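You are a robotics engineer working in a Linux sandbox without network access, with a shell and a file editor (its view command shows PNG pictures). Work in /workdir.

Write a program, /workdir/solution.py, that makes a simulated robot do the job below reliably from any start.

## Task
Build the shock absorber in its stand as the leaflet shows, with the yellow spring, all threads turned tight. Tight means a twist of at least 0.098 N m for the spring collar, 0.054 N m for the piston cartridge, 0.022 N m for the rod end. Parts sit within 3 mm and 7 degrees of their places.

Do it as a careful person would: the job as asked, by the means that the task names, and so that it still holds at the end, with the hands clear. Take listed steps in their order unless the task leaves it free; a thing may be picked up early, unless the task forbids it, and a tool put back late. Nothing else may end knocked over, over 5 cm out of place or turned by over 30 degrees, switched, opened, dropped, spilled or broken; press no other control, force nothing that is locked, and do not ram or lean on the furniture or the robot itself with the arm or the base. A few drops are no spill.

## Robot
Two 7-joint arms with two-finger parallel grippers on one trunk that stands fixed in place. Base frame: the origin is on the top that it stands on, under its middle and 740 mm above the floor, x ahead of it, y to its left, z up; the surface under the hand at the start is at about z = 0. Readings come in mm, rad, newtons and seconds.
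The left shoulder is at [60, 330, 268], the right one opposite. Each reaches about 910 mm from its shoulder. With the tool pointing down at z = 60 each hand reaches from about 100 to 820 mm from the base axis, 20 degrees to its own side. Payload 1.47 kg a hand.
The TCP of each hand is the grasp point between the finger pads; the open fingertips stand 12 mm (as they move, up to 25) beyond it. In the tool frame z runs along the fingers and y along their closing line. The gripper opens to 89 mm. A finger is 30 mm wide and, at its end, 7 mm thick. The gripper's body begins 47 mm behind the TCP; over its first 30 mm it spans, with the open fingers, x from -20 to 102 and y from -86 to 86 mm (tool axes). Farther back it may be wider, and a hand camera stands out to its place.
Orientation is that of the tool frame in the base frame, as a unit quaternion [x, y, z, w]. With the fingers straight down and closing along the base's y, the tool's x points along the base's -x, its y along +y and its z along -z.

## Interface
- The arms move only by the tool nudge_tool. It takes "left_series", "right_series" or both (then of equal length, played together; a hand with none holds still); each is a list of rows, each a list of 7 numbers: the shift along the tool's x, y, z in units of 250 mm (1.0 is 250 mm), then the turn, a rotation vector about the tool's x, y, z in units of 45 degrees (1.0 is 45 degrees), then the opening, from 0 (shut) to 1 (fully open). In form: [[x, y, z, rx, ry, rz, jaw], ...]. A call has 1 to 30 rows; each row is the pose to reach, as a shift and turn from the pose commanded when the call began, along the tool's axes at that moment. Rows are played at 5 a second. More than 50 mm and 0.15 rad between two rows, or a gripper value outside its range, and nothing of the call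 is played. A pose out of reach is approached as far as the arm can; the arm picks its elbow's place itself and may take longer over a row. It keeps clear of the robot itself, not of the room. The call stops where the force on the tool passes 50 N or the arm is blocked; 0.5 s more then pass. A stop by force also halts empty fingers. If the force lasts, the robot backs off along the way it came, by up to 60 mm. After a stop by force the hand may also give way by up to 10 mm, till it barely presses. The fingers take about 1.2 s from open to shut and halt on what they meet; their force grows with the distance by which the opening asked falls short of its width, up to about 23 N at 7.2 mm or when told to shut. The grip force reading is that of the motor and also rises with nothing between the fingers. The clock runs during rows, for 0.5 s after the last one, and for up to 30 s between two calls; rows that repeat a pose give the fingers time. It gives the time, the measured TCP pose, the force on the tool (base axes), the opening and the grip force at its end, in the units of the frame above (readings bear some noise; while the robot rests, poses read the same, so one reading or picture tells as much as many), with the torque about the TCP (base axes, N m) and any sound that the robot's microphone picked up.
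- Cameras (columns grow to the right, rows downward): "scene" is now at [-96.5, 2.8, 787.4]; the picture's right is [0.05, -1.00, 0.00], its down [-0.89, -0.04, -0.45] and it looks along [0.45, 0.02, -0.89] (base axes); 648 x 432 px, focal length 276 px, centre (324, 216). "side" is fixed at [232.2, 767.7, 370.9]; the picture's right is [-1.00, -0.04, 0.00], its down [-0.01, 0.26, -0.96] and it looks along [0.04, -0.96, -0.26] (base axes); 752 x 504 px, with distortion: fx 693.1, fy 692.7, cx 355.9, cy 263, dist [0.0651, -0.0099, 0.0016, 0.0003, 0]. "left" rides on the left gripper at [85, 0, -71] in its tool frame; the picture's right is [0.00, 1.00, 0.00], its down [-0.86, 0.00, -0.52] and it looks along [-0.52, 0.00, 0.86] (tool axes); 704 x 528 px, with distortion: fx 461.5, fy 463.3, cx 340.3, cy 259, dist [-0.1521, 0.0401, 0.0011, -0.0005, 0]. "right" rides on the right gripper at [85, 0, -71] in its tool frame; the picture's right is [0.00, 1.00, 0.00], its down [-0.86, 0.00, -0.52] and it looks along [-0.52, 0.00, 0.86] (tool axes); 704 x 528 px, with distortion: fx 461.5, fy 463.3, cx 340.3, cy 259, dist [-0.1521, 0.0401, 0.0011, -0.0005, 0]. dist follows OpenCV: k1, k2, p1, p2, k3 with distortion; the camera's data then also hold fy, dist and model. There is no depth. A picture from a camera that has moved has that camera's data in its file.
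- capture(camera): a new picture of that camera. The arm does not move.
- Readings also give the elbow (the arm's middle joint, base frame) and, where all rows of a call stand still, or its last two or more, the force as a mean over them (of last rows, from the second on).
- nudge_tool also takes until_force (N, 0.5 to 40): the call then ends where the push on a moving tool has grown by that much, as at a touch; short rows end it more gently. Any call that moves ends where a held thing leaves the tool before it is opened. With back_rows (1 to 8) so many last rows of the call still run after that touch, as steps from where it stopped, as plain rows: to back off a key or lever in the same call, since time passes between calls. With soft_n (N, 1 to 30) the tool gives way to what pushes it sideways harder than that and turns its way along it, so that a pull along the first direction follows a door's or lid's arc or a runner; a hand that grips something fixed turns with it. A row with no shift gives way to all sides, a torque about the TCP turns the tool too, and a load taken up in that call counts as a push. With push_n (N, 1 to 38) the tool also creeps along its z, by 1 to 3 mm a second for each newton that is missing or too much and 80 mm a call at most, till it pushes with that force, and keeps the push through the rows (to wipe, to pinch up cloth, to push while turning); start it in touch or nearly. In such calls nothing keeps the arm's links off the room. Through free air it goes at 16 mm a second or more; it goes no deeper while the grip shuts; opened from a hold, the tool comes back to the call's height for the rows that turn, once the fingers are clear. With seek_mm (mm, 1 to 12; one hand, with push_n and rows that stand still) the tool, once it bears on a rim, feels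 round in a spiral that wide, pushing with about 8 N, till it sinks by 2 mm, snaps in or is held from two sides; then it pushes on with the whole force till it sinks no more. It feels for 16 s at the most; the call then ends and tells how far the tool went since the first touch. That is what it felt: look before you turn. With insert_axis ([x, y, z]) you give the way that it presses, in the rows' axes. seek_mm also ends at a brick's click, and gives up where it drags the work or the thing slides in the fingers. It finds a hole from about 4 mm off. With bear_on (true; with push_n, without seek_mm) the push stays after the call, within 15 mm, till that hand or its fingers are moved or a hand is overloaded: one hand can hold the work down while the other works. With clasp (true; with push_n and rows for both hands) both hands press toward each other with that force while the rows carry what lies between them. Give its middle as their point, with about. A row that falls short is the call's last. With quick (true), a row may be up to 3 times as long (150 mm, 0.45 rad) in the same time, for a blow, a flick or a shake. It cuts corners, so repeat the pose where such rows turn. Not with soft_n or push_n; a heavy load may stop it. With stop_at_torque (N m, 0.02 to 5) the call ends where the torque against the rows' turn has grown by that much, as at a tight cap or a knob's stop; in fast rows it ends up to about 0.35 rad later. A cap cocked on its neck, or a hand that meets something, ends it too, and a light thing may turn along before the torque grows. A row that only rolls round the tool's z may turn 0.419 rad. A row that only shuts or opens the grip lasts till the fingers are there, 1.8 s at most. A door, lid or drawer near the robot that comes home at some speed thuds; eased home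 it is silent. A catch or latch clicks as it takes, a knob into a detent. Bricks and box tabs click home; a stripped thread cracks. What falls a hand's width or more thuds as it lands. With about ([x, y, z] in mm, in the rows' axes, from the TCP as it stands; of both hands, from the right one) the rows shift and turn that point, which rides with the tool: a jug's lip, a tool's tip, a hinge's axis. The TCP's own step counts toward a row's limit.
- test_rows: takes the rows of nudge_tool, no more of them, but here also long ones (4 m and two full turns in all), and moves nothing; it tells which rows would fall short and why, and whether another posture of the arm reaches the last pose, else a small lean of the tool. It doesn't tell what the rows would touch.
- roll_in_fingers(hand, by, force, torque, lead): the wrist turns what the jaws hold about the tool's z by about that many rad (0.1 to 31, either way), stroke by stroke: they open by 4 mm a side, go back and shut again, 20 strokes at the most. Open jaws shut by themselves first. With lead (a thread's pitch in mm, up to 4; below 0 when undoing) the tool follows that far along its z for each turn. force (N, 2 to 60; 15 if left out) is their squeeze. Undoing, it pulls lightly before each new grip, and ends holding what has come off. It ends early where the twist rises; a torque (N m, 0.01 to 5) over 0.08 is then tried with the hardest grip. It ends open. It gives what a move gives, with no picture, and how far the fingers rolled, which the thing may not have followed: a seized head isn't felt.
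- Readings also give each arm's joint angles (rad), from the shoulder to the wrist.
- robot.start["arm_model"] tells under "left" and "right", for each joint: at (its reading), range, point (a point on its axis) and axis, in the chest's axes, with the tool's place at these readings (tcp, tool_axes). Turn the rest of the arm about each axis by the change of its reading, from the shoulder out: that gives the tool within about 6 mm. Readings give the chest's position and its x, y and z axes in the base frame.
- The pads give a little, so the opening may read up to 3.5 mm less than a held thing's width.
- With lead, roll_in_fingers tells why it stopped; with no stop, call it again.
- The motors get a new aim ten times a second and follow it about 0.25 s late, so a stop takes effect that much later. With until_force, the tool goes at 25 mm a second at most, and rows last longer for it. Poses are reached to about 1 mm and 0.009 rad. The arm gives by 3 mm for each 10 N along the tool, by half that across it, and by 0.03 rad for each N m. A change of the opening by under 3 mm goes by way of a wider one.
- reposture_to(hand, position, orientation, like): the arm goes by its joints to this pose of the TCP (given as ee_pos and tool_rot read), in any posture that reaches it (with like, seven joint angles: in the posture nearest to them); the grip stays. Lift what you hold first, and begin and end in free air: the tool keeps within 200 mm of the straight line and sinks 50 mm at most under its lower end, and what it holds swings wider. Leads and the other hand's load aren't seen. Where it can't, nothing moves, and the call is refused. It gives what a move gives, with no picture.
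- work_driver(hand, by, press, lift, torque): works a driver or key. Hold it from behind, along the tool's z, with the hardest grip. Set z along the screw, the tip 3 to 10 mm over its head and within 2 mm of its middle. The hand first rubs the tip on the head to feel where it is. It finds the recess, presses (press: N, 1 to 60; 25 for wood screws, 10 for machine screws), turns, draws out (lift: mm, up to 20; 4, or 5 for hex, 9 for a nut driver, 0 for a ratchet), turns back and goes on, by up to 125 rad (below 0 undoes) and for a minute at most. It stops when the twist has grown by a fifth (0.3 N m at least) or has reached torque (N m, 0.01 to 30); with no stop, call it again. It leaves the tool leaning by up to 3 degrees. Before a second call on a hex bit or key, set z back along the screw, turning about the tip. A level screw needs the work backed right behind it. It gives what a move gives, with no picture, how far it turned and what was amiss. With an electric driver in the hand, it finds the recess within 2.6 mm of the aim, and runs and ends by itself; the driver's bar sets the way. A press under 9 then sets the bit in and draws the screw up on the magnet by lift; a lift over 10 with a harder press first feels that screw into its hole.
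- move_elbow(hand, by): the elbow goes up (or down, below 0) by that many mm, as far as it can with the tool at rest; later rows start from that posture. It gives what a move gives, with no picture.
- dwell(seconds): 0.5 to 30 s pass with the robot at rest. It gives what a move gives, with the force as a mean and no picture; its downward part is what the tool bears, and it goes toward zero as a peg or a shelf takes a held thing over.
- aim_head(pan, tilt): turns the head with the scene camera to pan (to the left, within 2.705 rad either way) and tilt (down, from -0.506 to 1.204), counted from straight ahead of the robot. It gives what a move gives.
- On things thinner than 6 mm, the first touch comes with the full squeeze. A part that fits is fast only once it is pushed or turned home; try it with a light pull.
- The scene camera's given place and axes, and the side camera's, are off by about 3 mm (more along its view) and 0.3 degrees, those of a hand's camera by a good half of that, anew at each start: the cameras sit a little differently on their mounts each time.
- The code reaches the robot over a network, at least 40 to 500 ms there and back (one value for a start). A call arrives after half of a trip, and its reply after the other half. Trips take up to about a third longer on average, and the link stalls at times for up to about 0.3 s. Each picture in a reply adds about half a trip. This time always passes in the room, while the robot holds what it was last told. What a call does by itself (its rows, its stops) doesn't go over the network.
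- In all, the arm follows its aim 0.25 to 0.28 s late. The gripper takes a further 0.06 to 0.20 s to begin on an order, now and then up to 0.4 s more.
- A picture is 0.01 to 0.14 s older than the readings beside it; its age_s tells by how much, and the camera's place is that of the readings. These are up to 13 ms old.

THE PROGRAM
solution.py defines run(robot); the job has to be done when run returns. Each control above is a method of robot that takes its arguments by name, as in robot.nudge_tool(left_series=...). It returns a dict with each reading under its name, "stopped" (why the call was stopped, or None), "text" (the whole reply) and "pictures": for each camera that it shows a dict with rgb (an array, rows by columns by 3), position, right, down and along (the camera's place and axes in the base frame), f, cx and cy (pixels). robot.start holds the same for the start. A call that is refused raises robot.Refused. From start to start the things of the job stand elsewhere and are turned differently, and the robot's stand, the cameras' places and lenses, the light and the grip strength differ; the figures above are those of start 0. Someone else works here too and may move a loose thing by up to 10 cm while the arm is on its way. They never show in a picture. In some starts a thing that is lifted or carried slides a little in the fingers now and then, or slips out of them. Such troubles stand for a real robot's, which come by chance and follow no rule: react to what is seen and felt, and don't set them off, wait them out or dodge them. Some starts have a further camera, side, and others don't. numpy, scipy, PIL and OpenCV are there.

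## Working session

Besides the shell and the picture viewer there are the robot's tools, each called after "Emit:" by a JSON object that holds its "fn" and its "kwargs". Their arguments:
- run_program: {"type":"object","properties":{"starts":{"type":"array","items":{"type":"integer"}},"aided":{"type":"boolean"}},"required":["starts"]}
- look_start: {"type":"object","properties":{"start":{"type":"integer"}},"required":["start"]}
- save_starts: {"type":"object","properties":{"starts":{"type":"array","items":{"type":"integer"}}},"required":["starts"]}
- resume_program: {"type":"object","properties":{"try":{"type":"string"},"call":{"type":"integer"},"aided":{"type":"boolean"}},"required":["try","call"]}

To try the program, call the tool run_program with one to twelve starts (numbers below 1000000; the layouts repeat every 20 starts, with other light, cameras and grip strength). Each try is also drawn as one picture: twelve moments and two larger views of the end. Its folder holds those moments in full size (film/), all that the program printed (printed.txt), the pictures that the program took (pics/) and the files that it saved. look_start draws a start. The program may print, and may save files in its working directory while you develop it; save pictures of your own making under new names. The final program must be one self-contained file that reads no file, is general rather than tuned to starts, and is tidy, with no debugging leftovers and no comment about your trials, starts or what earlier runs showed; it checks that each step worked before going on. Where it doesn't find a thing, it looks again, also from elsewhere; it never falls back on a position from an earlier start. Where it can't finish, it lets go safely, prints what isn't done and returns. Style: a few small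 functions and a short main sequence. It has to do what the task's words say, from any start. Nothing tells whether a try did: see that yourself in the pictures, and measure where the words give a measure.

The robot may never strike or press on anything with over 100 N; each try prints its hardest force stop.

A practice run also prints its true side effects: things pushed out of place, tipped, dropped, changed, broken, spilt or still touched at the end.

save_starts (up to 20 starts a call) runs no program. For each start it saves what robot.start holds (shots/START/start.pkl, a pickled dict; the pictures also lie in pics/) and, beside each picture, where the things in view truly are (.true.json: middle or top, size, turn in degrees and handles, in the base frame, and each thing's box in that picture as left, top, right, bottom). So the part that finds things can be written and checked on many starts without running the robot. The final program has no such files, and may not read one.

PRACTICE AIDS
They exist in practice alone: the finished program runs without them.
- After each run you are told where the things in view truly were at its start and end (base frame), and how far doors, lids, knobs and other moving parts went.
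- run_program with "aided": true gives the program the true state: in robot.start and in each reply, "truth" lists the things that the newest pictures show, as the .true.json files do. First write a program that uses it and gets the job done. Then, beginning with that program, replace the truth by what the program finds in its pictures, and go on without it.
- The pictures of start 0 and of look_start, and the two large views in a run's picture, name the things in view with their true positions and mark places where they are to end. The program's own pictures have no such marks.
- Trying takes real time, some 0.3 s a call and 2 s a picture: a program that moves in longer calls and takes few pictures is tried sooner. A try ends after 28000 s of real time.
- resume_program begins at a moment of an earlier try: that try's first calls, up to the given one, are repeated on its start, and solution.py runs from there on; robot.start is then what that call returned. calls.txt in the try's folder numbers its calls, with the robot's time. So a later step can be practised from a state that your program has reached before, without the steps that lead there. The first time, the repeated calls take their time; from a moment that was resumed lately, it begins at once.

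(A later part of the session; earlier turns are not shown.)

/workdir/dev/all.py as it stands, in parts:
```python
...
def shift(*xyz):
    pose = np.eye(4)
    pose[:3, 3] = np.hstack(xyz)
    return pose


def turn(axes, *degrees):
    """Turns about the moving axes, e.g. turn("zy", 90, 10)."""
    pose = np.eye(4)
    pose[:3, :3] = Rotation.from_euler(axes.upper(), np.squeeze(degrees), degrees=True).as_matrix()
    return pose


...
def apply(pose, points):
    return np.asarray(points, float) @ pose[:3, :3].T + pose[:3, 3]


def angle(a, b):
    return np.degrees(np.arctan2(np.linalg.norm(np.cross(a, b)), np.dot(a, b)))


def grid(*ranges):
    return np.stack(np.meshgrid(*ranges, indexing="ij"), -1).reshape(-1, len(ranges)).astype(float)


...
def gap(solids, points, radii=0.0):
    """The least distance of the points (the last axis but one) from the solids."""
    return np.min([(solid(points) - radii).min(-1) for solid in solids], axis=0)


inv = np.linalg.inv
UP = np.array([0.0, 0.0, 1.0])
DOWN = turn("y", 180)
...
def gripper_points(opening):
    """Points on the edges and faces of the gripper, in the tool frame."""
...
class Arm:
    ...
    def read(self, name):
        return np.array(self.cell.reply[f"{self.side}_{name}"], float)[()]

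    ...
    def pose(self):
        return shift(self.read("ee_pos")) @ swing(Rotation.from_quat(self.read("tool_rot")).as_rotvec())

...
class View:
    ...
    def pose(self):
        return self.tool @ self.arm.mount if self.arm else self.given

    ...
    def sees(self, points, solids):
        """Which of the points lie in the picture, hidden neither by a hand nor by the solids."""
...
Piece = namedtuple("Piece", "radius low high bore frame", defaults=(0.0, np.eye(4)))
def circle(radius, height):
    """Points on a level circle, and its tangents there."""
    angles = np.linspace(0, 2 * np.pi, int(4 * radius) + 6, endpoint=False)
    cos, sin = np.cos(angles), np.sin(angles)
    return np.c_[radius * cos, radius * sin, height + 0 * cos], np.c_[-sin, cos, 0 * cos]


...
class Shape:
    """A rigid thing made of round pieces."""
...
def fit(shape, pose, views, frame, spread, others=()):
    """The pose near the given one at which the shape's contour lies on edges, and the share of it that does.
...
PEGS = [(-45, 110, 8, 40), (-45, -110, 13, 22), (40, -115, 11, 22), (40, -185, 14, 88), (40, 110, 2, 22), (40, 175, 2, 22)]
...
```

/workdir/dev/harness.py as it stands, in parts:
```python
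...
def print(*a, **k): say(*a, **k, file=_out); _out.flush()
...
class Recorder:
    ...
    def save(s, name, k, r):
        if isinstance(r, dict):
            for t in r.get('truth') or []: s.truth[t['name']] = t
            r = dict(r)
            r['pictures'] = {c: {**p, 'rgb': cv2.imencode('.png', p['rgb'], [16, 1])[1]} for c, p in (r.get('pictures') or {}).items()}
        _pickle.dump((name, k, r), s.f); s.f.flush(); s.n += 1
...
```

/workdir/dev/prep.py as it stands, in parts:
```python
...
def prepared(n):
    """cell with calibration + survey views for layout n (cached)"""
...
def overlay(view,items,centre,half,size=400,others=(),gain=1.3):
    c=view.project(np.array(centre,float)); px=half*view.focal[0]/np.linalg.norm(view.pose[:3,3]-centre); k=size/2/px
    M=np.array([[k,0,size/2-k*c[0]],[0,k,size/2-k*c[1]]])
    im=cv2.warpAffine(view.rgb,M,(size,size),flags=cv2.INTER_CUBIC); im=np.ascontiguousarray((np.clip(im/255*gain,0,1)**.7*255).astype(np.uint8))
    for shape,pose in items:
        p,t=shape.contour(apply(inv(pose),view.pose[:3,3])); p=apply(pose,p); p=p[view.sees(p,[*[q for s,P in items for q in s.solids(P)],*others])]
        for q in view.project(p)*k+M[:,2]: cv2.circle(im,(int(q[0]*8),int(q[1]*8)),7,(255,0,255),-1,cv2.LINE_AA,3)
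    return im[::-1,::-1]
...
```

```bash
cd /workdir; cat src/e_cell.py; cat build.sh dev/state.py dev/harness.py dev/x_dims.py dev/mkstate.py
```

```text
# ---------------------------------------------------------------- the work place

WALL = -655.0
STAND_TOP = 31.5
STAND_PLACE = shift(-30, 0, 0)
LABEL = grid([-86], np.linspace(-42, 42, 7), [BOARD_TOP])
PEGS = [(-45, 110, 8, 40), (-45, -110, 13, 22), (40, -115, 11, 22), (40, -185, 14, 88), (40, 110, 2, 22), (40, 175, 2, 22)]


def viewpoint(target, distance, bearing, slope):
    """The tool pose from which the hand's camera looks at the target, that many degrees downward."""
    tool = turn("zy", bearing, slope - 59) @ DOWN
    camera = tool @ CAMERA_MOUNT
    return shift(target - distance * camera[:3, 2] - camera[:3, 3]) @ tool


def upright(x, y, radius, height):
    return cylinder(shift(x, y, 0), radius, 0, height)


class Cell:
    """The robot, and what it knows of the things around it."""

    def __init__(self, robot):
        self.robot, self.reply = robot, robot.start
        self.arms = []
        self.arms += [Arm(self, "left"), Arm(self, "right")]
        self.parts = make_parts()
        self.board = self.stand = self.leaflet = None
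        self.shoulders = [solid for arm in self.arms for solid in
                          (upright(*arm.pivots[0, :2], 58, 330), upright(*arm.pivots[0, :2], 66, 25))]

    def call(self, name, **arguments):
        try:
            self.reply = {**self.reply, **getattr(self.robot, name)(**arguments)}
        except self.robot.Refused as refusal:
            raise Trouble(f"{name} was refused: {refusal}")
        for arm in self.arms:
            if arm.load:
                arm.load.pose = arm.pose @ arm.hold
        return self.reply

    def other(self, arm):
        return self.arms[arm is self.arms[0]]

    def fixtures(self):
        """The solids that stay where they are; until they have been seen, all the room just above the top."""
        top, wall = (200, -590) if self.board is None else (0, self.board[1, 3] + WALL)
        pole = shift(-5, 0, 110) @ turn("y", -14)
        solids = [lambda points: np.minimum(points[..., 2] - top, points[..., 1] - wall),
                  upright(5, 0, 52, 40), box(np.eye(4), (-30, -28, 0), (35, 28, 112)), box(np.eye(4), (0, -28, 78), (78, 28, 112)),
                  cylinder(pole, 20, 0, 100), cylinder(pole, 45, 100, 700)]
        if self.board is not None:
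            solids += [box(self.board, (-100, -240, 0), (100, 240, BOARD_TOP)),
                       box(self.stand, (-35, -45, 0), (35, 45, STAND_TOP)), box(self.stand, (-41, -51, 0), (41, 51, 16)),
                       box(self.leaflet @ turn("y", -np.degrees(LEAFLET_SLOPE)), (0, -212, -150), (330, 212, 0))]
            solids += [upright(*apply(self.board, (x, y, 0))[:2], radius, height) for x, y, radius, height in PEGS]
        return solids

    def solids(self, arm, but=None):
        """All that the arm has to keep clear of."""
        parts = [part for part in self.parts if part.pose is not None and part is not arm.load and part is not but]
        return self.fixtures() + [solid for part in parts for solid in part.solids()] + self.other(arm).solids()

    def capture(self, arm):
        return View(self.call("capture", camera=arm.side)["pictures"][arm.side], arm)

    def look(self, arm, target, distance, bearing, slope):
        """A view of the target from as near to the wished viewpoint as the arm can get, or None."""
        changes = grid([0, 50], [0, 20, -20, 40, -40], [0, -15, 15], [0, 0.2])
        changes = changes[np.argsort(np.abs(changes) @ [1 / 50, 1 / 25, 1 / 14, 6])]
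        poses = [viewpoint(target + aside * distance * np.array([0.7, -0.7 * arm.sign, 0]), distance + farther,
                           bearing + swung, slope + steeper) for farther, swung, steeper, aside in changes]
        for chunk in np.array_split(np.array(poses), [1, 12]):
            joints, strain = arm.postures(chunk)
            for pose in chunk[(strain < 2) & (arm.room(joints, self.solids(arm)) > 25)]:
                with suppress(Trouble):
                    arm.go(pose)
                    arm.slide(pose)
                    return self.capture(arm)
        return None


def find_fixtures(cell):
    """Finds the board and the leaflet with the head's camera."""
    for arm in cell.arms:
        arm.park()
    for pan, tilt in [(0, 1.1), (0.3, 1.0), (-0.3, 1.0), (0, 0.8)]:
        cell.call("aim_head", pan=pan, tilt=tilt)
        view = View(cell.call("capture", camera="scene")["pictures"]["scene"])
        board = find_board(view)
        leaflet = None if board is None else find_leaflet(view, board)
        if leaflet is not None:
            cell.board, cell.stand, cell.leaflet = board, board @ STAND_PLACE, leaflet
            return
    raise Trouble("the board and the leaflet are not to be seen")


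def circle_label(cell, arm):
    """Views of the board's label from all round."""
    label = apply(cell.board, LABEL.mean(0))
    views = [cell.look(arm, label, 240, arm.sign * bearing, slope) for bearing, slope in [(-10, 55), (65, 62), (140, 75), (215, 72)]]
    return [view for view in views if view]


def sweep(cell, arm):
    """Views of all that lies on the arm's side of the top, and in its middle."""
    x, y = cell.board[:2, 3]
    spots = [(0, 180, 260, 65), (-130, 20, 180, 78), (-130, 180, 110, 75), (70, 190, 30, 72), (70, 20, 5, 65)]
    views = [cell.look(arm, np.array([max(x + ahead, 130), y + arm.sign * aside, 0]), 350, arm.sign * bearing, slope)
             for ahead, aside, bearing, slope in spots]
    return [view for view in views if view]


def from_above(view, spot, half):
    """The board around the spot as it looks from straight above, at 4 pixels to the mm."""
    ticks = np.arange(-half, half, 0.25)
    return np.nan_to_num(view.sample(view.rgb[..., 1].copy(), spot + grid(ticks, ticks, [0]))).reshape(len(ticks), -1)


def calibrate(cell, views):
    """Finds how the hands' cameras sit on their mounts, so that all views agree on the letters of the label."""
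    spots, sightings = apply(cell.board, LABEL), []
    for index, spot in enumerate(spots):
        seeing = [view for view in views if view.sees(spot + grid([-9, 7], [-9, 9], [1]), cell.fixtures()).all()]
        seeing.sort(key=lambda view: np.linalg.norm(view.pose[:3, 3] - spot - [0, 0, 200]))
        for view in seeing:
            match = cv2.matchTemplate(from_above(view, spot, 15), from_above(seeing[0], spot, 7), cv2.TM_CCOEFF_NORMED)
            _, likeness, _, (y, x) = cv2.minMaxLoc(cv2.resize(match, None, fx=5, fy=5, interpolation=cv2.INTER_CUBIC))
            if likeness > 0.8:
                sightings.append((view, index, view.project(spot + [(x - 2) / 20 - 8, (y - 2) / 20 - 8, 0])))

    def misses(values):
        for arm, error in zip(cell.arms, values[:12].reshape(2, 6)):
            arm.mount = CAMERA_MOUNT @ shift(error[:3]) @ swing(error[3:] / 250)
        places = spots + np.c_[values[12:].reshape(-1, 2), np.zeros(len(spots))]
        return np.hstack([view.project(places[index]) - pixel for view, index, pixel in sightings] + [np.tile([0.15, 0.15, 0.05, 0.2, 0.2, 0.2], 2) * values[:12], 0.01 * values[12:]])

    values = np.zeros(12 + 2 * len(spots))
    for loss in ("soft_l1", "cauchy"):
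        values = least_squares(misses, values, loss=loss, f_scale=0.5).x
    misses(values)
    return len(sightings)


class StandTop(Shape):
    """The edges of the stand's top and of the recess in it."""

    def contour(self, eye):
        sides = [line((x * 35, -38, STAND_TOP), (x * 35, 38, STAND_TOP)) for x in (-1, 1)]
        ends = [line((-28, y * 45, STAND_TOP), (28, y * 45, STAND_TOP)) for y in (-1, 1)]
        return joined([(points[::3], tangents[::3]) for points, tangents in sides + ends] + [circle(12.5, STAND_TOP)])


def get_ready(cell):
    """Finds the fixtures, calibrates the hands' cameras and gives views of the whole work place."""
    find_fixtures(cell)
    views = []
    for arm in cell.arms:
        views += circle_label(cell, arm) + sweep(cell, arm)
        arm.park()
    for spread in (6, 3):
        cell.stand, share = fit(StandTop([]), cell.stand, views, cell.stand, [spread, spread, 0, 0, 0, 1.5])
        cell.board = cell.stand @ inv(STAND_PLACE)
        if spread > 3:
            calibrate(cell, views)
    return views
#!/bin/bash
# build.sh [experiment.py]: without argument the final program
cd /workdir
if [ -z "$1" ]; then cat src/*.py > solution.py; else cat src/*.py dev/state.py dev/harness.py "$1" > solution.py; fi
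python -m py_compile solution.py && wc -l solution.py


# ======== dev harness
import pickle as _pickle, time as _time, traceback as _tb
np.set_printoptions(suppress=True, precision=2, linewidth=200)
_out = open('out.txt', 'w'); say = print
def print(*a, **k): say(*a, **k, file=_out); _out.flush()
_plain = (np.ndarray, float, int, bool, str, type(None), np.floating)
def snapshot(cell):
    keep = lambda o: {k: v for k, v in vars(o).items() if isinstance(v, _plain)}
    return keep(cell), [keep(a) | {'load': a.load and a.load.name} for a in cell.arms], [{k: v for k, v in keep(p).items() if k in ('pose', 'fitted', 'placed', 'tight')} for p in cell.parts]
def restore(cell):
    import base64
    c, arms, parts = _pickle.loads(base64.b64decode(STATE)); vars(cell).update(c)
    for p, d in zip(cell.parts, parts): vars(p).update(d)
    for a, d in zip(cell.arms, arms):
        vars(a).update(d); a.load = next((p for p in cell.parts if p.name == d['load']), None)
_cell_init = Cell.__init__
def _init(self, robot):
    _cell_init(self, robot); robot.cell = self
Cell.__init__ = _init
class Recorder:
    def __init__(s, robot):
        s.robot, s.start, s.Refused = robot, robot.start, robot.Refused
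        s.f = open('log.pkl', 'wb'); s.states = open('states.pkl', 'wb'); s.cell = None; s.n = 0; s.truth = {}; s.save('start', {}, robot.start)
    def save(s, name, k, r):
        if isinstance(r, dict):
            for t in r.get('truth') or []: s.truth[t['name']] = t
            r = dict(r)
            r['pictures'] = {c: {**p, 'rgb': cv2.imencode('.png', p['rgb'], [16, 1])[1]} for c, p in (r.get('pictures') or {}).items()}
        _pickle.dump((name, k, r), s.f); s.f.flush(); s.n += 1
    def __getattr__(s, name):
        def call(**k):
            s.states.write(_pickle.dumps((s.n - 1, snapshot(s.cell) if s.cell else None))); s.states.flush()
            try: r = getattr(s.robot, name)(**k)
            except s.Refused as e:
                s.save(name, k, str(e)); print('REFUSED', name, e); raise
            s.save(name, k, r); return r
        return call
def true_pose(robot, name):
    t = robot.truth[name]; return np.array(t['centre'], float), t
def state(arm, tag=''):
    r = arm.cell.reply; h = arm.side
    print(f"[{arm.cell.robot.n-1}]", tag, h, 't', r['clock'], r[h+'_ee_pos'], 'F', r[h+'_ft_force'], 'T', r[h+'_torque'], 'w', r[h+'_grip_width'], r[h+'_finger_force'], (r['stopped'] or '')[:90])
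def from_truth(cell):
    for p in cell.parts:
        t = cell.robot.truth.get(p.name)
        if t and t['tilt'] in (0, 180):
            p.pose = shift(t['centre']) @ turn('zx', t['yaw'] + 90, t['tilt']) @ shift(0, 0, -p.length / 2)
def run(robot):
    robot = Recorder(robot); cell = Cell(robot)
    get_ready(cell); from_truth(cell); L, R = cell.arms
    for part, arm, dz, yaw in list(zip(cell.parts, (L, R, R, L, R, R, L), (0, 26, 39, 28, 90, 29, 40), (90, -90, -90, 90, -90, -90, 34)))[4:]:
        other = cell.other(arm); mid = apply(part.pose, [0, 0, part.length / 2])
        print(part.name, 'table', robot.n)
        for b, s in ((0, 40), (70, 60), (140, 45), (230, 60)): cell.look(arm, mid, 200, arm.sign * b, s)
        T = shift(part.pose[:3, 3] + [0, 0, dz]) @ turn('z', yaw) @ DOWN
        arm.grip(45); arm.go(shift(0, 0, 100) @ T); arm.slide(shift(0, 0, 6) @ T); arm.slide(T); arm.settle(T); arm.grip(0); T = arm.pose
        arm.load, arm.hold = part, inv(arm.pose) @ part.pose
        arm.slide(shift(0, 0, 110) @ T)
        H = shift(330, arm.sign * 10, 250) @ turn('xz', -90 * arm.sign, 90 * arm.sign) @ DOWN
        arm.go(H); arm.slide(H); print(part.name, 'hand', robot.n); cell.capture(arm)
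        mid = apply(part.pose, [0, 0, part.length / 2])
        for b, s in ((0, 85), (90, 55), (90, 30), (50, 35)): cell.look(other, mid, 190, arm.sign * b, s)
        other.park()
        arm.go(shift(0, 0, 110) @ T); arm.slide(shift(0, 0, 25) @ T); arm.settle(shift(0, 0, 25) @ T)
        arm.slide(shift(0, 0, 5) @ T, step=10, until_force=4); arm.slide(T, step=2, until_force=3); arm.grip(45); arm.load = None
        arm.slide(shift(0, 0, 100) @ T); arm.grip(89); arm.park()
# mkstate.py run call : state after that call -> dev/state.py
import pickle,sys,glob,base64
f=open(sorted(glob.glob(f'/workdir/runs/{sys.argv[1]}*'))[0]+'/states.pkl','rb'); best=None
while True:
    try: n,s=pickle.load(f)
    except EOFError: break
    if n<=int(sys.argv[2]): best=s
open('/workdir/dev/state.py','w').write('STATE = %r\n'%base64.b64encode(pickle.dumps(best)))
```

```bash
cd /workdir; cat dev/tk.py dev/prep.py dev/replay.py dev/fake.py; ls runs; cat runs/014*/calls.txt | head -50; ls runs/014*
```

```text
import pickle,sys,time,glob,json
src=''.join(open(f).read() for f in sorted(glob.glob('/workdir/src/*.py')))
exec(compile(src,'/workdir/dev/all.py','exec')); open('/workdir/dev/all.py','w').write(src)
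np.set_printoptions(suppress=True,precision=2,linewidth=200)
def start(s): return pickle.load(open(f'/workdir/shots/{s}/start.pkl','rb'))
def truth(s):
    th={}
    for f in glob.glob(f'/workdir/shots/{s}/pics/*.true.json'):
        for t in json.load(open(f))['things']: th[t['name']]=t
    return th
def save(f,ims,cols=None):
    cols=cols or len(ims); h=max(i.shape[0] for i in ims); w=max(i.shape[1] for i in ims)
    M=np.zeros((h*((len(ims)+cols-1)//cols),w*cols,3),np.uint8)
    for k,i in enumerate(ims):
        if i.ndim==2: i=np.dstack([i]*3)
        M[(k//cols)*h:(k//cols)*h+i.shape[0],(k%cols)*w:(k%cols)*w+i.shape[1]]=np.clip(i,0,255)
    cv2.imwrite(f,M[:,:,::-1])
def rundir(r):
    return sorted(glob.glob('/workdir/runs/*'),key=lambda p:(int(p.split('/')[-1].split('_')[0]),p))[-1] if r=='-' else sorted(glob.glob(f'/workdir/runs/{r}*'))[0]
def readlog(r):
    out=[]; f=open(rundir(r)+'/log.pkl','rb')
    while True:
        try: out.append(pickle.load(f))
        except EOFError: return out
def decode(r):
    if not isinstance(r,dict): return r
    r=dict(r); r['pictures']={c:{**p,'rgb':cv2.imdecode(p['rgb'],1)} for c,p in r['pictures'].items()}; return r
class Stub:
    class Refused(Exception): pass
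    def __init__(s,r): s.start=r
def logcell(log):
    return Cell(Stub(decode(log[0][2])))
def logview(cell,log,k):
    name,kw,r=log[k]; last=[x[2] for x in log[:k] if isinstance(x[2],dict) and 'left_ee_pos' in x[2]][-1]; cell.reply={**cell.reply,**last,**decode(r)}; c=kw['camera']
    for a in cell.arms: a.opening=a.read('grip_width')
    v=View(cell.reply['pictures'][c],{a.side:a for a in cell.arms}.get(c)); v.k=k; return v
def logviews(cell,log,lo=0,hi=10**9):
    return [logview(cell,log,k) for k,(n,kw,r) in enumerate(log) if n=='capture' and lo<=k<=hi]
def logtruth(log,hi=10**9):
    th={}
    for n,kw,r in log[:hi]:
        if isinstance(r,dict):
            for t in r.get('truth') or []: th[t['name']]=t
    return th
from t6 import *
def prepared(n):
    """cell with calibration + survey views for layout n (cached)"""
    log=readlog(gather(n)); cell=logcell(log); vs=logviews(cell,log); th=logtruth(log); f=f'/tmp/prep{n}.pkl'
    if os.path.exists(f):
        cell.board,cell.leaflet,cell.stand,cell.arms[0].mount,cell.arms[1].mount=pickle.load(open(f,'rb'))
    else:
        cell.board=find_board(vs[0]); cell.leaflet=find_leaflet(vs[0],cell.board); cell.stand=cell.board@STAND_PLACE
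        S,_=fit(StandTop([]),cell.stand,vs[5:10:4],cell.stand,[6,6,0,0,0,1.5]); cell.stand=S; cell.board=S@inv(STAND_PLACE)
        calibrate(cell,vs[1:]); S,sh=fit(StandTop([]),S,vs[1:],S,[2,2,0,0,0,1.5]); cell.stand=S; cell.board=S@inv(STAND_PLACE)
        pickle.dump((cell.board,cell.leaflet,cell.stand,cell.arms[0].mount,cell.arms[1].mount),open(f,'wb'))
    return cell,vs[1:],th
def overlay(view,items,centre,half,size=400,others=(),gain=1.3):
    c=view.project(np.array(centre,float)); px=half*view.focal[0]/np.linalg.norm(view.pose[:3,3]-centre); k=size/2/px
    M=np.array([[k,0,size/2-k*c[0]],[0,k,size/2-k*c[1]]])
    im=cv2.warpAffine(view.rgb,M,(size,size),flags=cv2.INTER_CUBIC); im=np.ascontiguousarray((np.clip(im/255*gain,0,1)**.7*255).astype(np.uint8))
    for shape,pose in items:
        p,t=shape.contour(apply(inv(pose),view.pose[:3,3])); p=apply(pose,p); p=p[view.sees(p,[*[q for s,P in items for q in s.solids(P)],*others])]
        for q in view.project(p)*k+M[:,2]: cv2.circle(im,(int(q[0]*8),int(q[1]*8)),7,(255,0,255),-1,cv2.LINE_AA,3)
    return im[::-1,::-1]
def snapview(cell,f,side):
    d=pickle.load(open(f'/workdir/runs/{f}.pkl','rb')); cell.reply={**cell.reply,**d['last']}
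    for a in cell.arms: a.opening=a.read('grip_width')
    return View(d['pic'],cell.arms[side=='right'])
from tk import *
class End(BaseException): pass
class Replay:
    class Refused(Exception): pass
    def __init__(s,run,stop=None):
        s.log=readlog(run); s.start=decode(s.log[0][2]); s.n=1; s.stop=stop or len(s.log); s.truth=logtruth(s.log,1)
    def __getattr__(s,name):
        def call(**k):
            if s.n>=s.stop: raise End(f'end of log at {name}')
            n,kw,r=s.log[s.n]
            if n!=name: raise End(f'call {s.n}: log has {n}, program asks {name}')
            s.n+=1
            if isinstance(r,str): raise s.Refused(r)
            for t in r.get('truth') or []: s.truth[t['name']]=t
            return decode(r)
        return call
say=print
h=open('/workdir/dev/harness.py').read(); exec(h[h.index('def true_pose'):])
Recorder=lambda r:r
def replay(runname,exp=None,stop=None):
    """runs the current src (+experiment) on the log; returns the locals of all frames at the end"""
    if exp: exec(open('/workdir/dev/'+exp).read(),globals())
    try: run(Replay(runname,stop)); return None
    except (End,Exception) as e:
        print('ENDED:',repr(e)); fr={}; tb=e.__traceback__
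        while tb: fr[tb.tb_frame.f_code.co_name]=tb.tb_frame.f_locals; tb=tb.tb_next
        if not isinstance(e,(End,Trouble)): raise
        return fr
# kinematic stand-in robot for planner checks
from tk import *
class Fake:
    class Refused(Exception): pass
    def __init__(s,n):
        s.start=start(n); s.r=dict(s.start); s.t=0; s.verbose=True
    def setpose(s,h,P):
        s.r[h+'_ee_pos']=P[:3,3].tolist(); s.r[h+'_tool_rot']=Rotation.from_matrix(P[:3,:3]).as_quat().tolist()
    def reposture_to(s,hand,position,orientation,like):
        d=np.abs(np.array(like)-s.r[hand+'_joint angles']).max(); s.t+=d/.5+.7
        if s.verbose: print('   go',hand,np.round(position),np.round(like,1),round(d,1))
        s.r[hand+'_ee_pos']=position; s.r[hand+'_tool_rot']=orientation; s.r[hand+'_joint angles']=like; s.r['clock']=s.t; return dict(s.r)
    def nudge_tool(s,left_series=None,right_series=None,**k):
        h='left' if left_series else 'right'; row=np.array((left_series or right_series)[-1])
        P=shift(s.r[h+'_ee_pos'])@swing(Rotation.from_quat(s.r[h+'_tool_rot']).as_rotvec())@shift(row[:3]*250)@swing(row[3:6]*np.pi/4)
        s.setpose(h,P); s.r[h+'_grip_width']=row[6]*89; s.t+=1
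        arm=[a for a in s.cell.arms if a.side==h][0]; s.r[h+'_joint angles']=arm.refine(P[None],np.array([s.r[h+'_joint angles']]),0,12)[0][0].tolist()
        return dict(s.r)
    def aim_head(s,**k): return dict(s.r)
    def capture(s,camera): return dict(s.r)
002_start0
003_start0
004_start0
005_start7
006_start7
007_start7
008_start7
009_start1
009_start3
010_start0
010_start10
010_start2
010_start4
010_start6
010_start7
010_start8
010_start9
011_start11
011_start12
011_start13
011_start14
011_start15
011_start16
011_start17
011_start18
011_start19
011_start5
012_start7
013_start7
014_start7
1 2.6 s reposture_to
2 5.3 s reposture_to
3 6.6 s aim_head
4 6.8 s capture
5 10.7 s reposture_to
6 11.8 s nudge_tool
7 12.0 s capture
8 14.8 s reposture_to
9 15.9 s nudge_tool
10 16.1 s capture
11 19.0 s reposture_to
12 20.1 s nudge_tool
13 20.3 s capture
14 22.9 s reposture_to
15 24.0 s nudge_tool
16 24.2 s capture
17 26.4 s reposture_to
18 27.5 s nudge_tool
19 27.7 s capture
20 30.1 s reposture_to
21 31.2 s nudge_tool
22 31.4 s capture
23 34.6 s reposture_to
24 35.7 s nudge_tool
25 35.9 s capture
26 39.4 s reposture_to
27 40.5 s nudge_tool
28 40.7 s capture
29 42.5 s reposture_to
30 43.6 s nudge_tool
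31 43.8 s capture
32 46.1 s reposture_to
33 48.9 s reposture_to
34 50.7 s nudge_tool
35 50.9 s capture
36 53.8 s reposture_to
37 54.9 s nudge_tool
38 55.0 s capture
39 57.9 s reposture_to
40 59.0 s nudge_tool
41 59.2 s capture
42 61.9 s reposture_to
43 63.0 s nudge_tool
44 63.2 s capture
45 65.3 s reposture_to
46 66.4 s nudge_tool
47 66.6 s capture
48 69.0 s reposture_to
49 70.1 s nudge_tool
50 70.3 s capture
calls.txt
film
film.png
log.pkl
out.txt
pics
printed.txt
solution.py
states.pkl
```

View /workdir/start0/pics/000_scene.png

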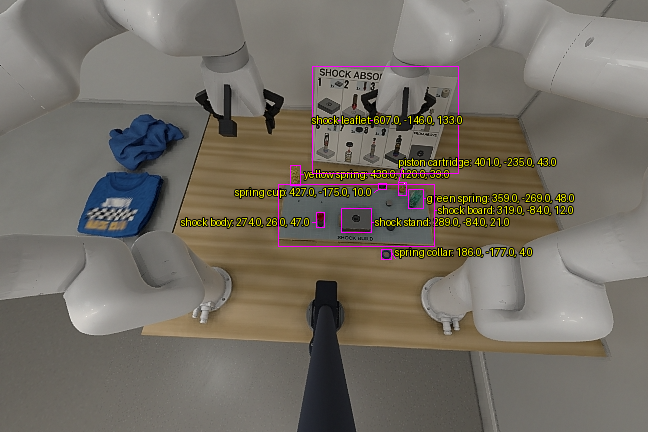

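```bash
cd /workdir; cat > /tmp/t.py <<'E'
import sys; sys.path.insert(0,'/workdir/dev')
from prep import *
print(len(gripper_points(40)))
cell,vs,th=prepared(9)
for t in th.values(): print(t['name'], np.round(apply(inv(cell.board),t['centre']),0), t.get('size'), t.get('tilt'))
ims=[]
for x,y in [(-45,110),(-45,-110),(40,-115),(40,-185),(40,110),(40,175)]:
    c=apply(cell.board,[x,y,15])
    ok=[v for v in vs if v.sees(c+grid([-15,15],[-15,15],[10]),[]).all()]
    ok.sort(key=lambda v:np.linalg.norm(v.pose[:3,3]-c))
    for v in ok[:2]:
        r,h=[(p[2],p[3]) for p in PEGS if p[:2]==(x,y)][0]
        ims.append(overlay(v,[(Shape([Piece(r,9,h)]),cell.board@shift(x,y,0))],c,40,330))
save('/workdir/dev/m.png',ims,4)
E
python /tmp/t.py
```

```text
1014
shock body [-45. 110.  47.] [24.0, 24.0, 76.0] 180
bump stop [129. 115.   5.] [14.0, 14.0, 10.0] 0
yellow spring [-41. 201.  48.] [26.0, 26.0, 78.0] 0
spring cup [-111.  121.    8.] [28.0, 28.0, 11.0] 14
spring collar [ 37. 248.  10.] [29.0, 29.0, 8.0] 26
piston cartridge [  7. 152.  43.] [20.0, 20.0, 67.0] 0
rod end [-108.  226.   13.] [15.0, 11.0, 26.0] 0
shock stand [-30.  -0.  21.] [90.0, 70.0, 23.0] 0
green spring [  40. -185.   48.] [26.0, 26.0, 78.0] 0
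shock board [-0. -0. 12.] [480.0, 200.0, 23.0] 0
shock leaflet [288.  53. 133.] [420.0, 193.0, 265.0] 0
folded blue t-shirt [ -7. 749.  31.] [215.0, 244.0, 21.0] 0
```

View /workdir/dev/m.png

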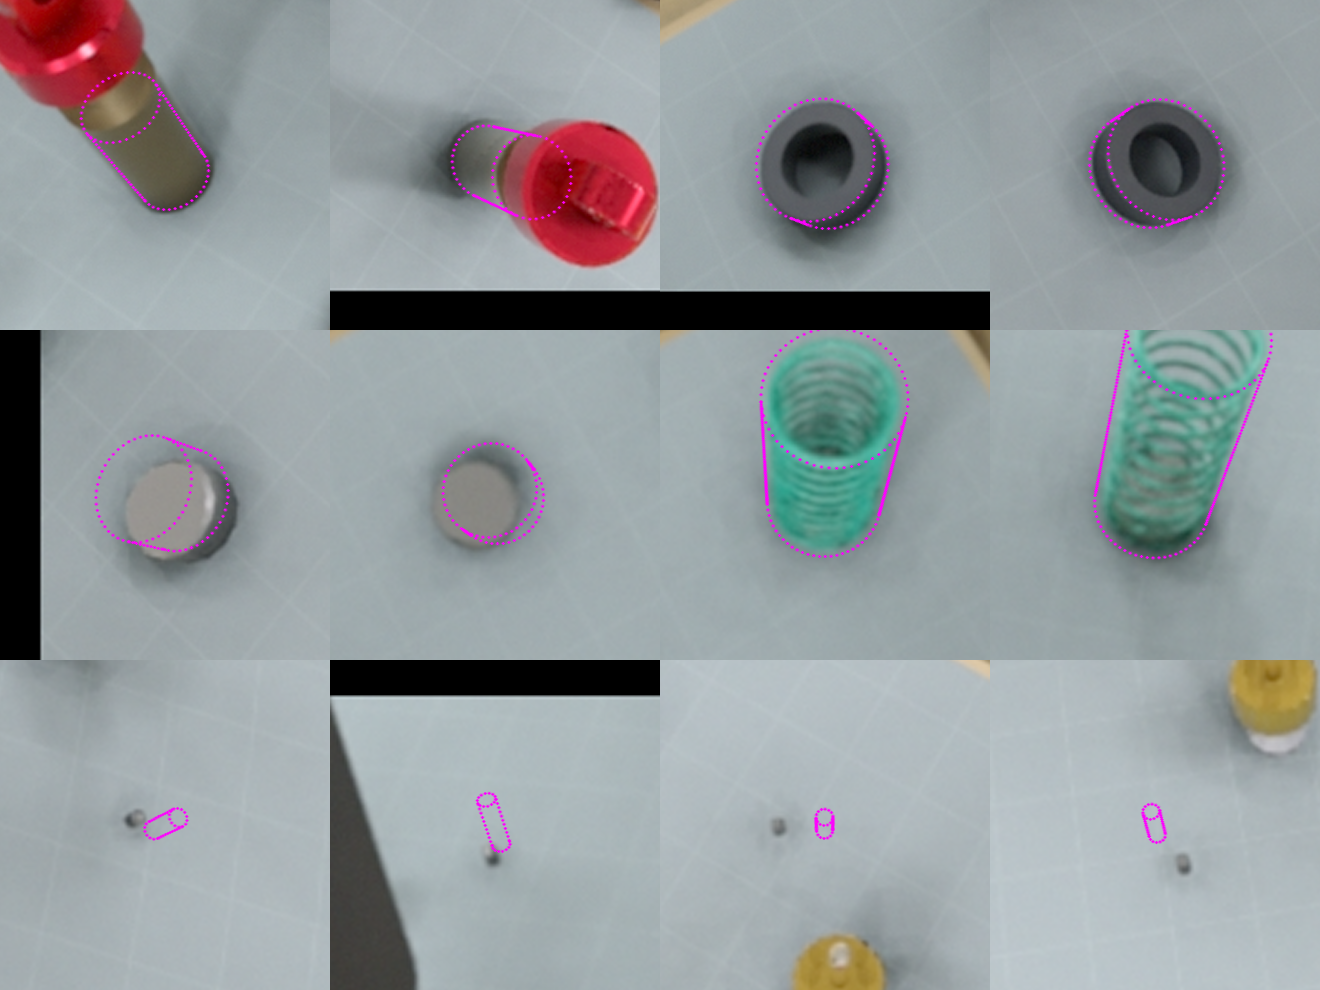

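```bash
cd /workdir; cat > /tmp/t.py <<'E'
import sys; sys.path.insert(0,'/workdir/dev')
from prep import *
for n in (9,8,3):
  cell,vs,th=prepared(n)
  print(n,[(t['name'], np.round(apply(inv(cell.board),t['centre']),0)[:2]) for t in th.values() if abs(apply(inv(cell.board),t['centre'])[0])<100])
  ims=[]
  for x,y,r,h in [(-45,-110,12.3,21),(38,-113,9.7,14),(38,113,1.7,13),(40,185,1.7,13),(-45,-185,1.7,13),(-45,185,1.7,13)]:
    c=apply(cell.board,[x,y,15])
    ok=[v for v in vs if v.sees(c+grid([-15,15],[-15,15],[10]),[]).all()]
    ok.sort(key=lambda v:np.linalg.norm(v.pose[:3,3]-c))
    S=Shape([Piece(r,9,h)]); P=cell.board@shift(x,y,0)
    P,sh=fit(S,P,ok[:5],P,[3,3,1,0,0,0]); print(r,h,(inv(cell.board)@P)[:3,3],round(sh,2))
    for v in ok[:2]:
        ims.append(overlay(v,[(S,P)],c,40,330))
save('/workdir/dev/m.png',ims,4)
E
python /tmp/t.py
```

```text
9 [('shock body', array([-45., 110.])), ('yellow spring', array([-41., 201.])), ('spring collar', array([ 37., 248.])), ('piston cartridge', array([  7., 152.])), ('shock stand', array([-30.,  -0.])), ('green spring', array([  40., -185.])), ('shock board', array([-0., -0.])), ('folded blue t-shirt', array([ -7., 749.]))]
12.3 21 [ -44.92 -109.55    0.38] 0.55
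9.7 14 [  40.78 -109.93   -0.09] 0.41
1.7 13 [ 37.19 112.31  -0.03] 0.06
1.7 13 [ 38.14 184.29   0.02] 0.15
1.7 13 [ -44.99 -184.99    0.  ] 0.0
1.7 13 [-45.01 186.41   0.08] 0.12
8 [('shock body', array([-45., 110.])), ('spring cup', array([ -31., -220.])), ('piston cartridge', array([  -6., -161.])), ('rod end', array([20., 95.])), ('green spring', array([  39., -185.])), ('shock board', array([-0., -0.])), ('shock stand', array([-30.,  -0.]))]
12.3 21 [ -45.27 -109.82   -0.05] 0.54
9.7 14 [  40.23 -109.85   -0.01] 0.38
1.7 13 [ 36.34 112.38   0.03] 0.1
1.7 13 [ 35.44 185.21   0.22] 0.38
1.7 13 [ -45.   -184.89   -0.  ] 0.0
1.7 13 [-45.02 184.99  -0.  ] 0.0
3 [('shock body', array([-45., 110.])), ('spring cup', array([ -84., -191.])), ('spring collar', array([ 71., 243.])), ('piston cartridge', array([-92.,  99.])), ('rod end', array([  4., 256.])), ('shock board', array([0., 0.])), ('shock stand', array([-30.,   0.])), ('green spring', array([  40., -185.])), ('folded blue t-shirt', array([  3., 753.]))]
12.3 21 [ -45.03 -109.63   -0.33] 0.47
9.7 14 [  40.44 -110.47   -0.06] 0.33
1.7 13 [ 35.46 110.24  -0.04] 0.52
1.7 13 [ 35.61 185.21   0.33] 0.6
1.7 13 [ -45.01 -185.      0.  ] 0.0
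1.7 13 [-45.13 185.01  -0.  ] 0.0
```

View /workdir/dev/m.png

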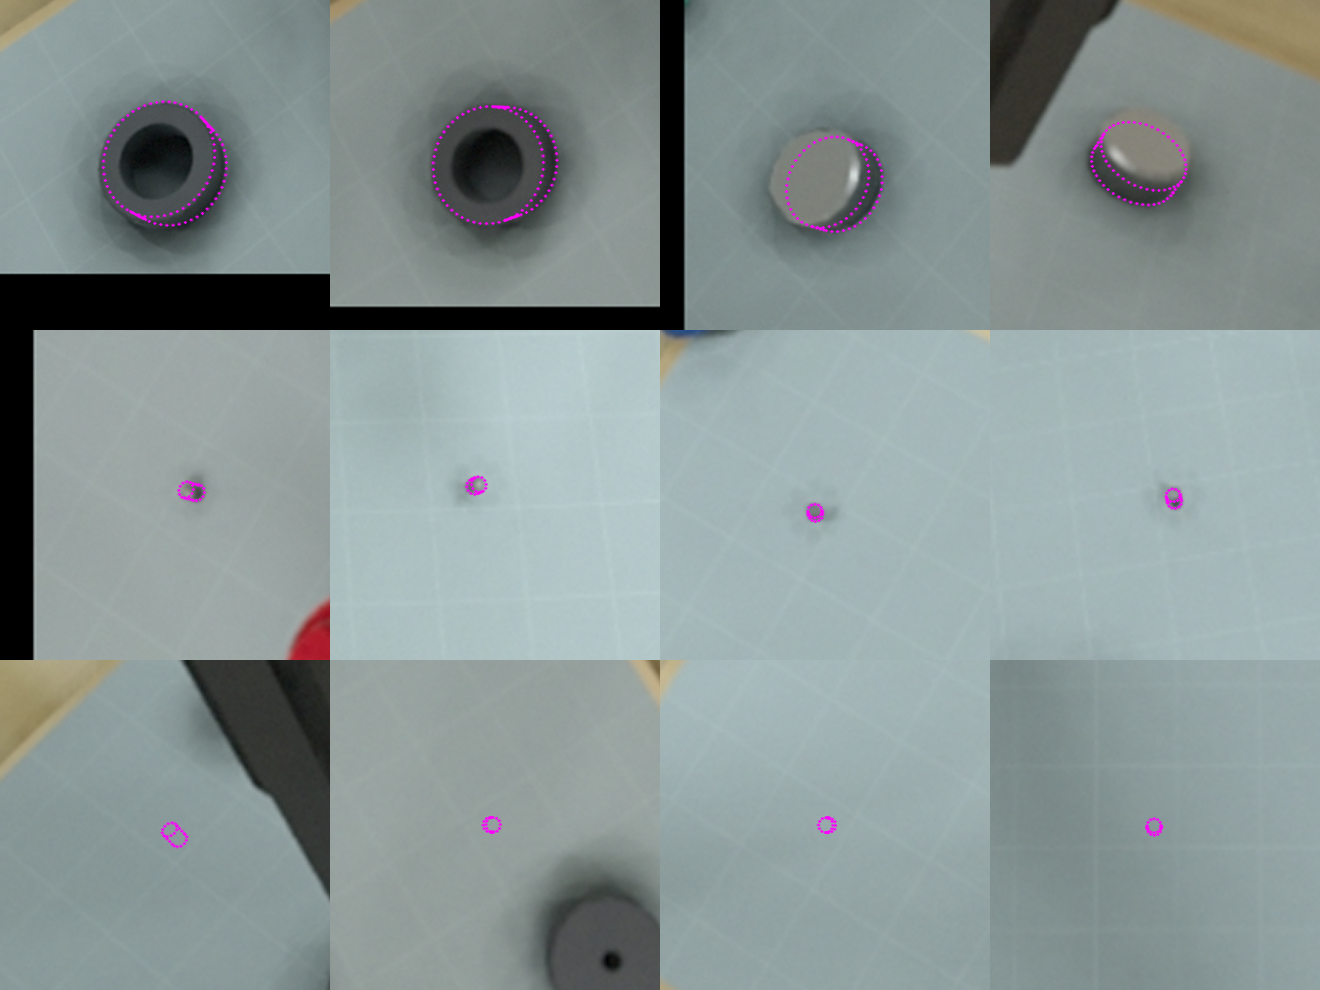

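```bash
cd /workdir; python - <<'E'
import re
p='src/e_cell.py'; s=open(p).read()
s=re.sub(r'PEGS = .*\n','PEGS = [(-45, 110, 7.5, 23), (-45, -110, 12.5, 21), (40, -110, 10, 18), (40, -185, 14, 88), (35.5, 110, 2, 13), (35.5, 185, 2, 13)]\n',s)
open(p,'w').write(s)
E
cat > src/d_parts.py <<'E'


# ---------------------------------------------------------------- the parts

Grasp = namedtuple("Grasp", "tool width cost")
ANY_SPIN = range(0, 360, 15)


class Part(Shape):
    """A part of the shock absorber; its pose is None while it is not known.

    bands: where along its axis the fingers may take it. seat: the height of its foot once it is built in.
    play: how far above its seat it comes to rest on its thread. torque: what that thread needs.
    """

    def __init__(self, name, length, pieces, bands, seat, play=0.0, torque=0.0, pitch=0.0):
        super().__init__(pieces)
        self.name, self.length, self.bands = name, length, bands
        self.seat, self.play, self.torque, self.pitch = seat, play, torque, pitch
        self.pose = None
        self.placed = self.tight = False
        self.cloud = np.vstack([apply(piece.frame, circle(piece.radius, z)[0][::3]) for piece in pieces
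                                for z in np.linspace(piece.low, piece.high, int((piece.high - piece.low) / 8) + 2)])

    def solids(self, pose=None):
        return super().solids(self.pose if pose is None else pose)

    @cached_property
    def grasps(self):
        """The ways to hold it: the tool's pose in the part's frame, the width held and how poor the hold is."""
        grasps = []
        for low, high, width, spins in self.bands:
            band, hand = grid([0], [0], np.linspace(low, high, 30)), gripper_points(round(width + 1.5))
            for pitch, x, z in grid(range(-165, 181, 15), [0, -6, 6, -11, 11], [8, 14, 18, 21.5]):
                tool = shift(0, 0, (low + high) / 2) @ turn("y", pitch) @ DOWN @ shift(-x, 0, -z)
                on_pad = apply(inv(tool), band)
                held = (high - low) * np.mean((np.abs(on_pad[:, 0]) < 14.5) & (np.abs(on_pad[:, 2] - 5) < 18.5))
                cost = max(8 - held, 0) / 3 + abs(x) / 10 + abs(z - 14) / 25
                if held > 3 and gap(self.solids(np.eye(4)), apply(turn("z", spins[0]) @ tool, hand)) > 0:
                    grasps.append([Grasp(turn("z", spin) @ tool, width, cost) for spin in spins])
        return grasps


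def make_parts():
    crosswise = turn("y", 90)
    return [
        Part("shock body", 76, [Piece(6, -3.35, 3.35, 0, shift(0, 0, 6.6) @ crosswise), Piece(11.7, 15.5, 25.6), Piece(9.1, 25.6, 76, 7.9)],
             [(15.5, 25.6, 23.4, ANY_SPIN), (56, 76, 18.2, ANY_SPIN)], seat=13),
        Part("spring collar", 8, [Piece(14.2, 0.15, 7.85, 9.9)], [(0.5, 7.5, 28.2, ANY_SPIN)], seat=38.6, play=10, torque=0.098),
        Part("piston cartridge", 67, [Piece(7.45, 0.6, 3.5), Piece(1.9, 3.5, 12), Piece(7.4, 12, 15.9), Piece(9.9, 15.9, 27.9), Piece(1.9, 27.9, 66)],
             [(16.5, 27.5, 19.8, ANY_SPIN)], seat=73.1, play=4, torque=0.054),
        Part("bump stop", 10, [Piece(6.9, 0.4, 9.6, 2.25)], [(0.5, 9.5, 13.8, ANY_SPIN)], seat=101),
        Part("yellow spring", 78, [Piece(13, 0, 78)], [(52, 78, 26, ANY_SPIN), (0, 26, 26, ANY_SPIN)], seat=46.6),
        Part("spring cup", 11, [Piece(10.75, 0.8, 4.7, 2.3), Piece(13.9, 4.7, 10.6, 2.3)],
             [(4.7, 10.6, 27.8, ANY_SPIN), (0.8, 4.7, 21.5, ANY_SPIN)], seat=119.9),
        Part("rod end", 26, [Piece(5.3, 0.3, 12.1, 2.5), Piece(7.25, -3.45, 3.45, 2.9, shift(0, 0, 18.1) @ crosswise)],
             [(1, 11, 10.6, [90, 270]), (13, 23, 6.9, [90, 270])], seat=130.5, play=8, torque=0.022),
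    ]
E
cat > /tmp/t.py <<'E'
import sys; sys.path.insert(0,'/workdir/dev')
from tk import *
for p in make_parts():
    t=time.time(); g=p.grasps; print(p.name,len(g),sum(map(len,g)),round(time.time()-t,2))
    import collections
    c=collections.defaultdict(list)
    for k in g: c[(k[0].width,round(angle(k[0].tool[:3,2],-UP)))].append(round(k[0].cost,2))
    print({k:(len(v),float(min(v))) for k,v in sorted(c.items())})
E
python /tmp/t.py
```

```text
shock body 867 20808 2.02
{(18.2, 0): (20, 0.0), (18.2, 15): (40, 0.0), (18.2, 30): (40, 0.0), (18.2, 45): (40, 0.0), (18.2, 60): (40, 0.0), (18.2, 75): (40, 0.0), (18.2, 90): (40, 0.0), (18.2, 105): (40, 0.0), (18.2, 120): (40, 0.0), (18.2, 135): (30, 0.0), (18.2, 150): (14, 0.76), (18.2, 165): (2, 1.26), (18.2, 180): (3, 0.16), (23.4, 0): (18, 0.0), (23.4, 15): (40, 0.0), (23.4, 30): (40, 0.0), (23.4, 45): (40, 0.0), (23.4, 60): (40, 0.0), (23.4, 75): (40, 0.0), (23.4, 90): (40, 0.0), (23.4, 105): (40, 0.0), (23.4, 120): (40, 0.0), (23.4, 135): (40, 0.0), (23.4, 150): (40, 0.0), (23.4, 165): (40, 0.0), (23.4, 180): (20, 0.0)}
spring collar 480 11520 0.82
{(28.2, 0): (20, 0.33), (28.2, 15): (40, 0.33), (28.2, 30): (40, 0.33), (28.2, 45): (40, 0.33), (28.2, 60): (40, 0.33), (28.2, 75): (40, 0.33), (28.2, 90): (40, 0.33), (28.2, 105): (40, 0.33), (28.2, 120): (40, 0.33), (28.2, 135): (40, 0.33), (28.2, 150): (40, 0.33), (28.2, 165): (40, 0.33), (28.2, 180): (20, 0.33)}
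piston cartridge 480 11520 0.98
{(19.8, 0): (20, 0.0), (19.8, 15): (40, 0.0), (19.8, 30): (40, 0.0), (19.8, 45): (40, 0.0), (19.8, 60): (40, 0.0), (19.8, 75): (40, 0.0), (19.8, 90): (40, 0.0), (19.8, 105): (40, 0.0), (19.8, 120): (40, 0.0), (19.8, 135): (40, 0.0), (19.8, 150): (40, 0.0), (19.8, 165): (40, 0.0), (19.8, 180): (20, 0.0)}
bump stop 480 11520 0.74
{(13.8, 0): (20, 0.0), (13.8, 15): (40, 0.0), (13.8, 30): (40, 0.0), (13.8, 45): (40, 0.0), (13.8, 60): (40, 0.0), (13.8, 75): (40, 0.0), (13.8, 90): (40, 0.0), (13.8, 105): (40, 0.0), (13.8, 120): (40, 0.0), (13.8, 135): (40, 0.0), (13.8, 150): (40, 0.0), (13.8, 165): (40, 0.0), (13.8, 180): (20, 0.0)}
yellow spring 736 17664 1.12
{(26, 0): (20, 0.0), (26, 15): (40, 0.0), (26, 30): (48, 0.0), (26, 45): (64, 0.0), (26, 60): (76, 0.0), (26, 75): (80, 0.0), (26, 90): (80, 0.0), (26, 105): (80, 0.0), (26, 120): (76, 0.0), (26, 135): (64, 0.0), (26, 150): (48, 0.0), (26, 165): (40, 0.0), (26, 180): (20, 0.0)}
spring cup 480 11520 0.72
{(27.8, 0): (20, 0.7), (27.8, 15): (40, 0.7), (27.8, 30): (40, 0.7), (27.8, 45): (40, 0.7), (27.8, 60): (40, 0.7), (27.8, 75): (40, 0.7), (27.8, 90): (40, 0.7), (27.8, 105): (40, 0.7), (27.8, 120): (40, 0.7), (27.8, 135): (40, 0.7), (27.8, 150): (40, 0.7), (27.8, 165): (40, 0.7), (27.8, 180): (20, 0.7)}
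rod end 544 1088 0.39
{(6.9, 0): (5, 0.63), (6.9, 15): (10, 0.63), (6.9, 30): (10, 0.52), (6.9, 45): (8, 0.41), (6.9, 60): (4, 1.26), (6.9, 75): (8, 1.1), (6.9, 90): (8, 1.1), (6.9, 105): (8, 1.1), (6.9, 120): (4, 1.26), (10.6, 0): (19, 0.0), (10.6, 15): (40, 0.0), (10.6, 30): (40, 0.0), (10.6, 45): (40, 0.0), (10.6, 60): (40, 0.0), (10.6, 75): (40, 0.0), (10.6, 90): (40, 0.0), (10.6, 105): (40, 0.0), (10.6, 120): (40, 0.0), (10.6, 135): (40, 0.0), (10.6, 150): (40, 0.0), (10.6, 165): (40, 0.0), (10.6, 180): (20, 0.0)}
```

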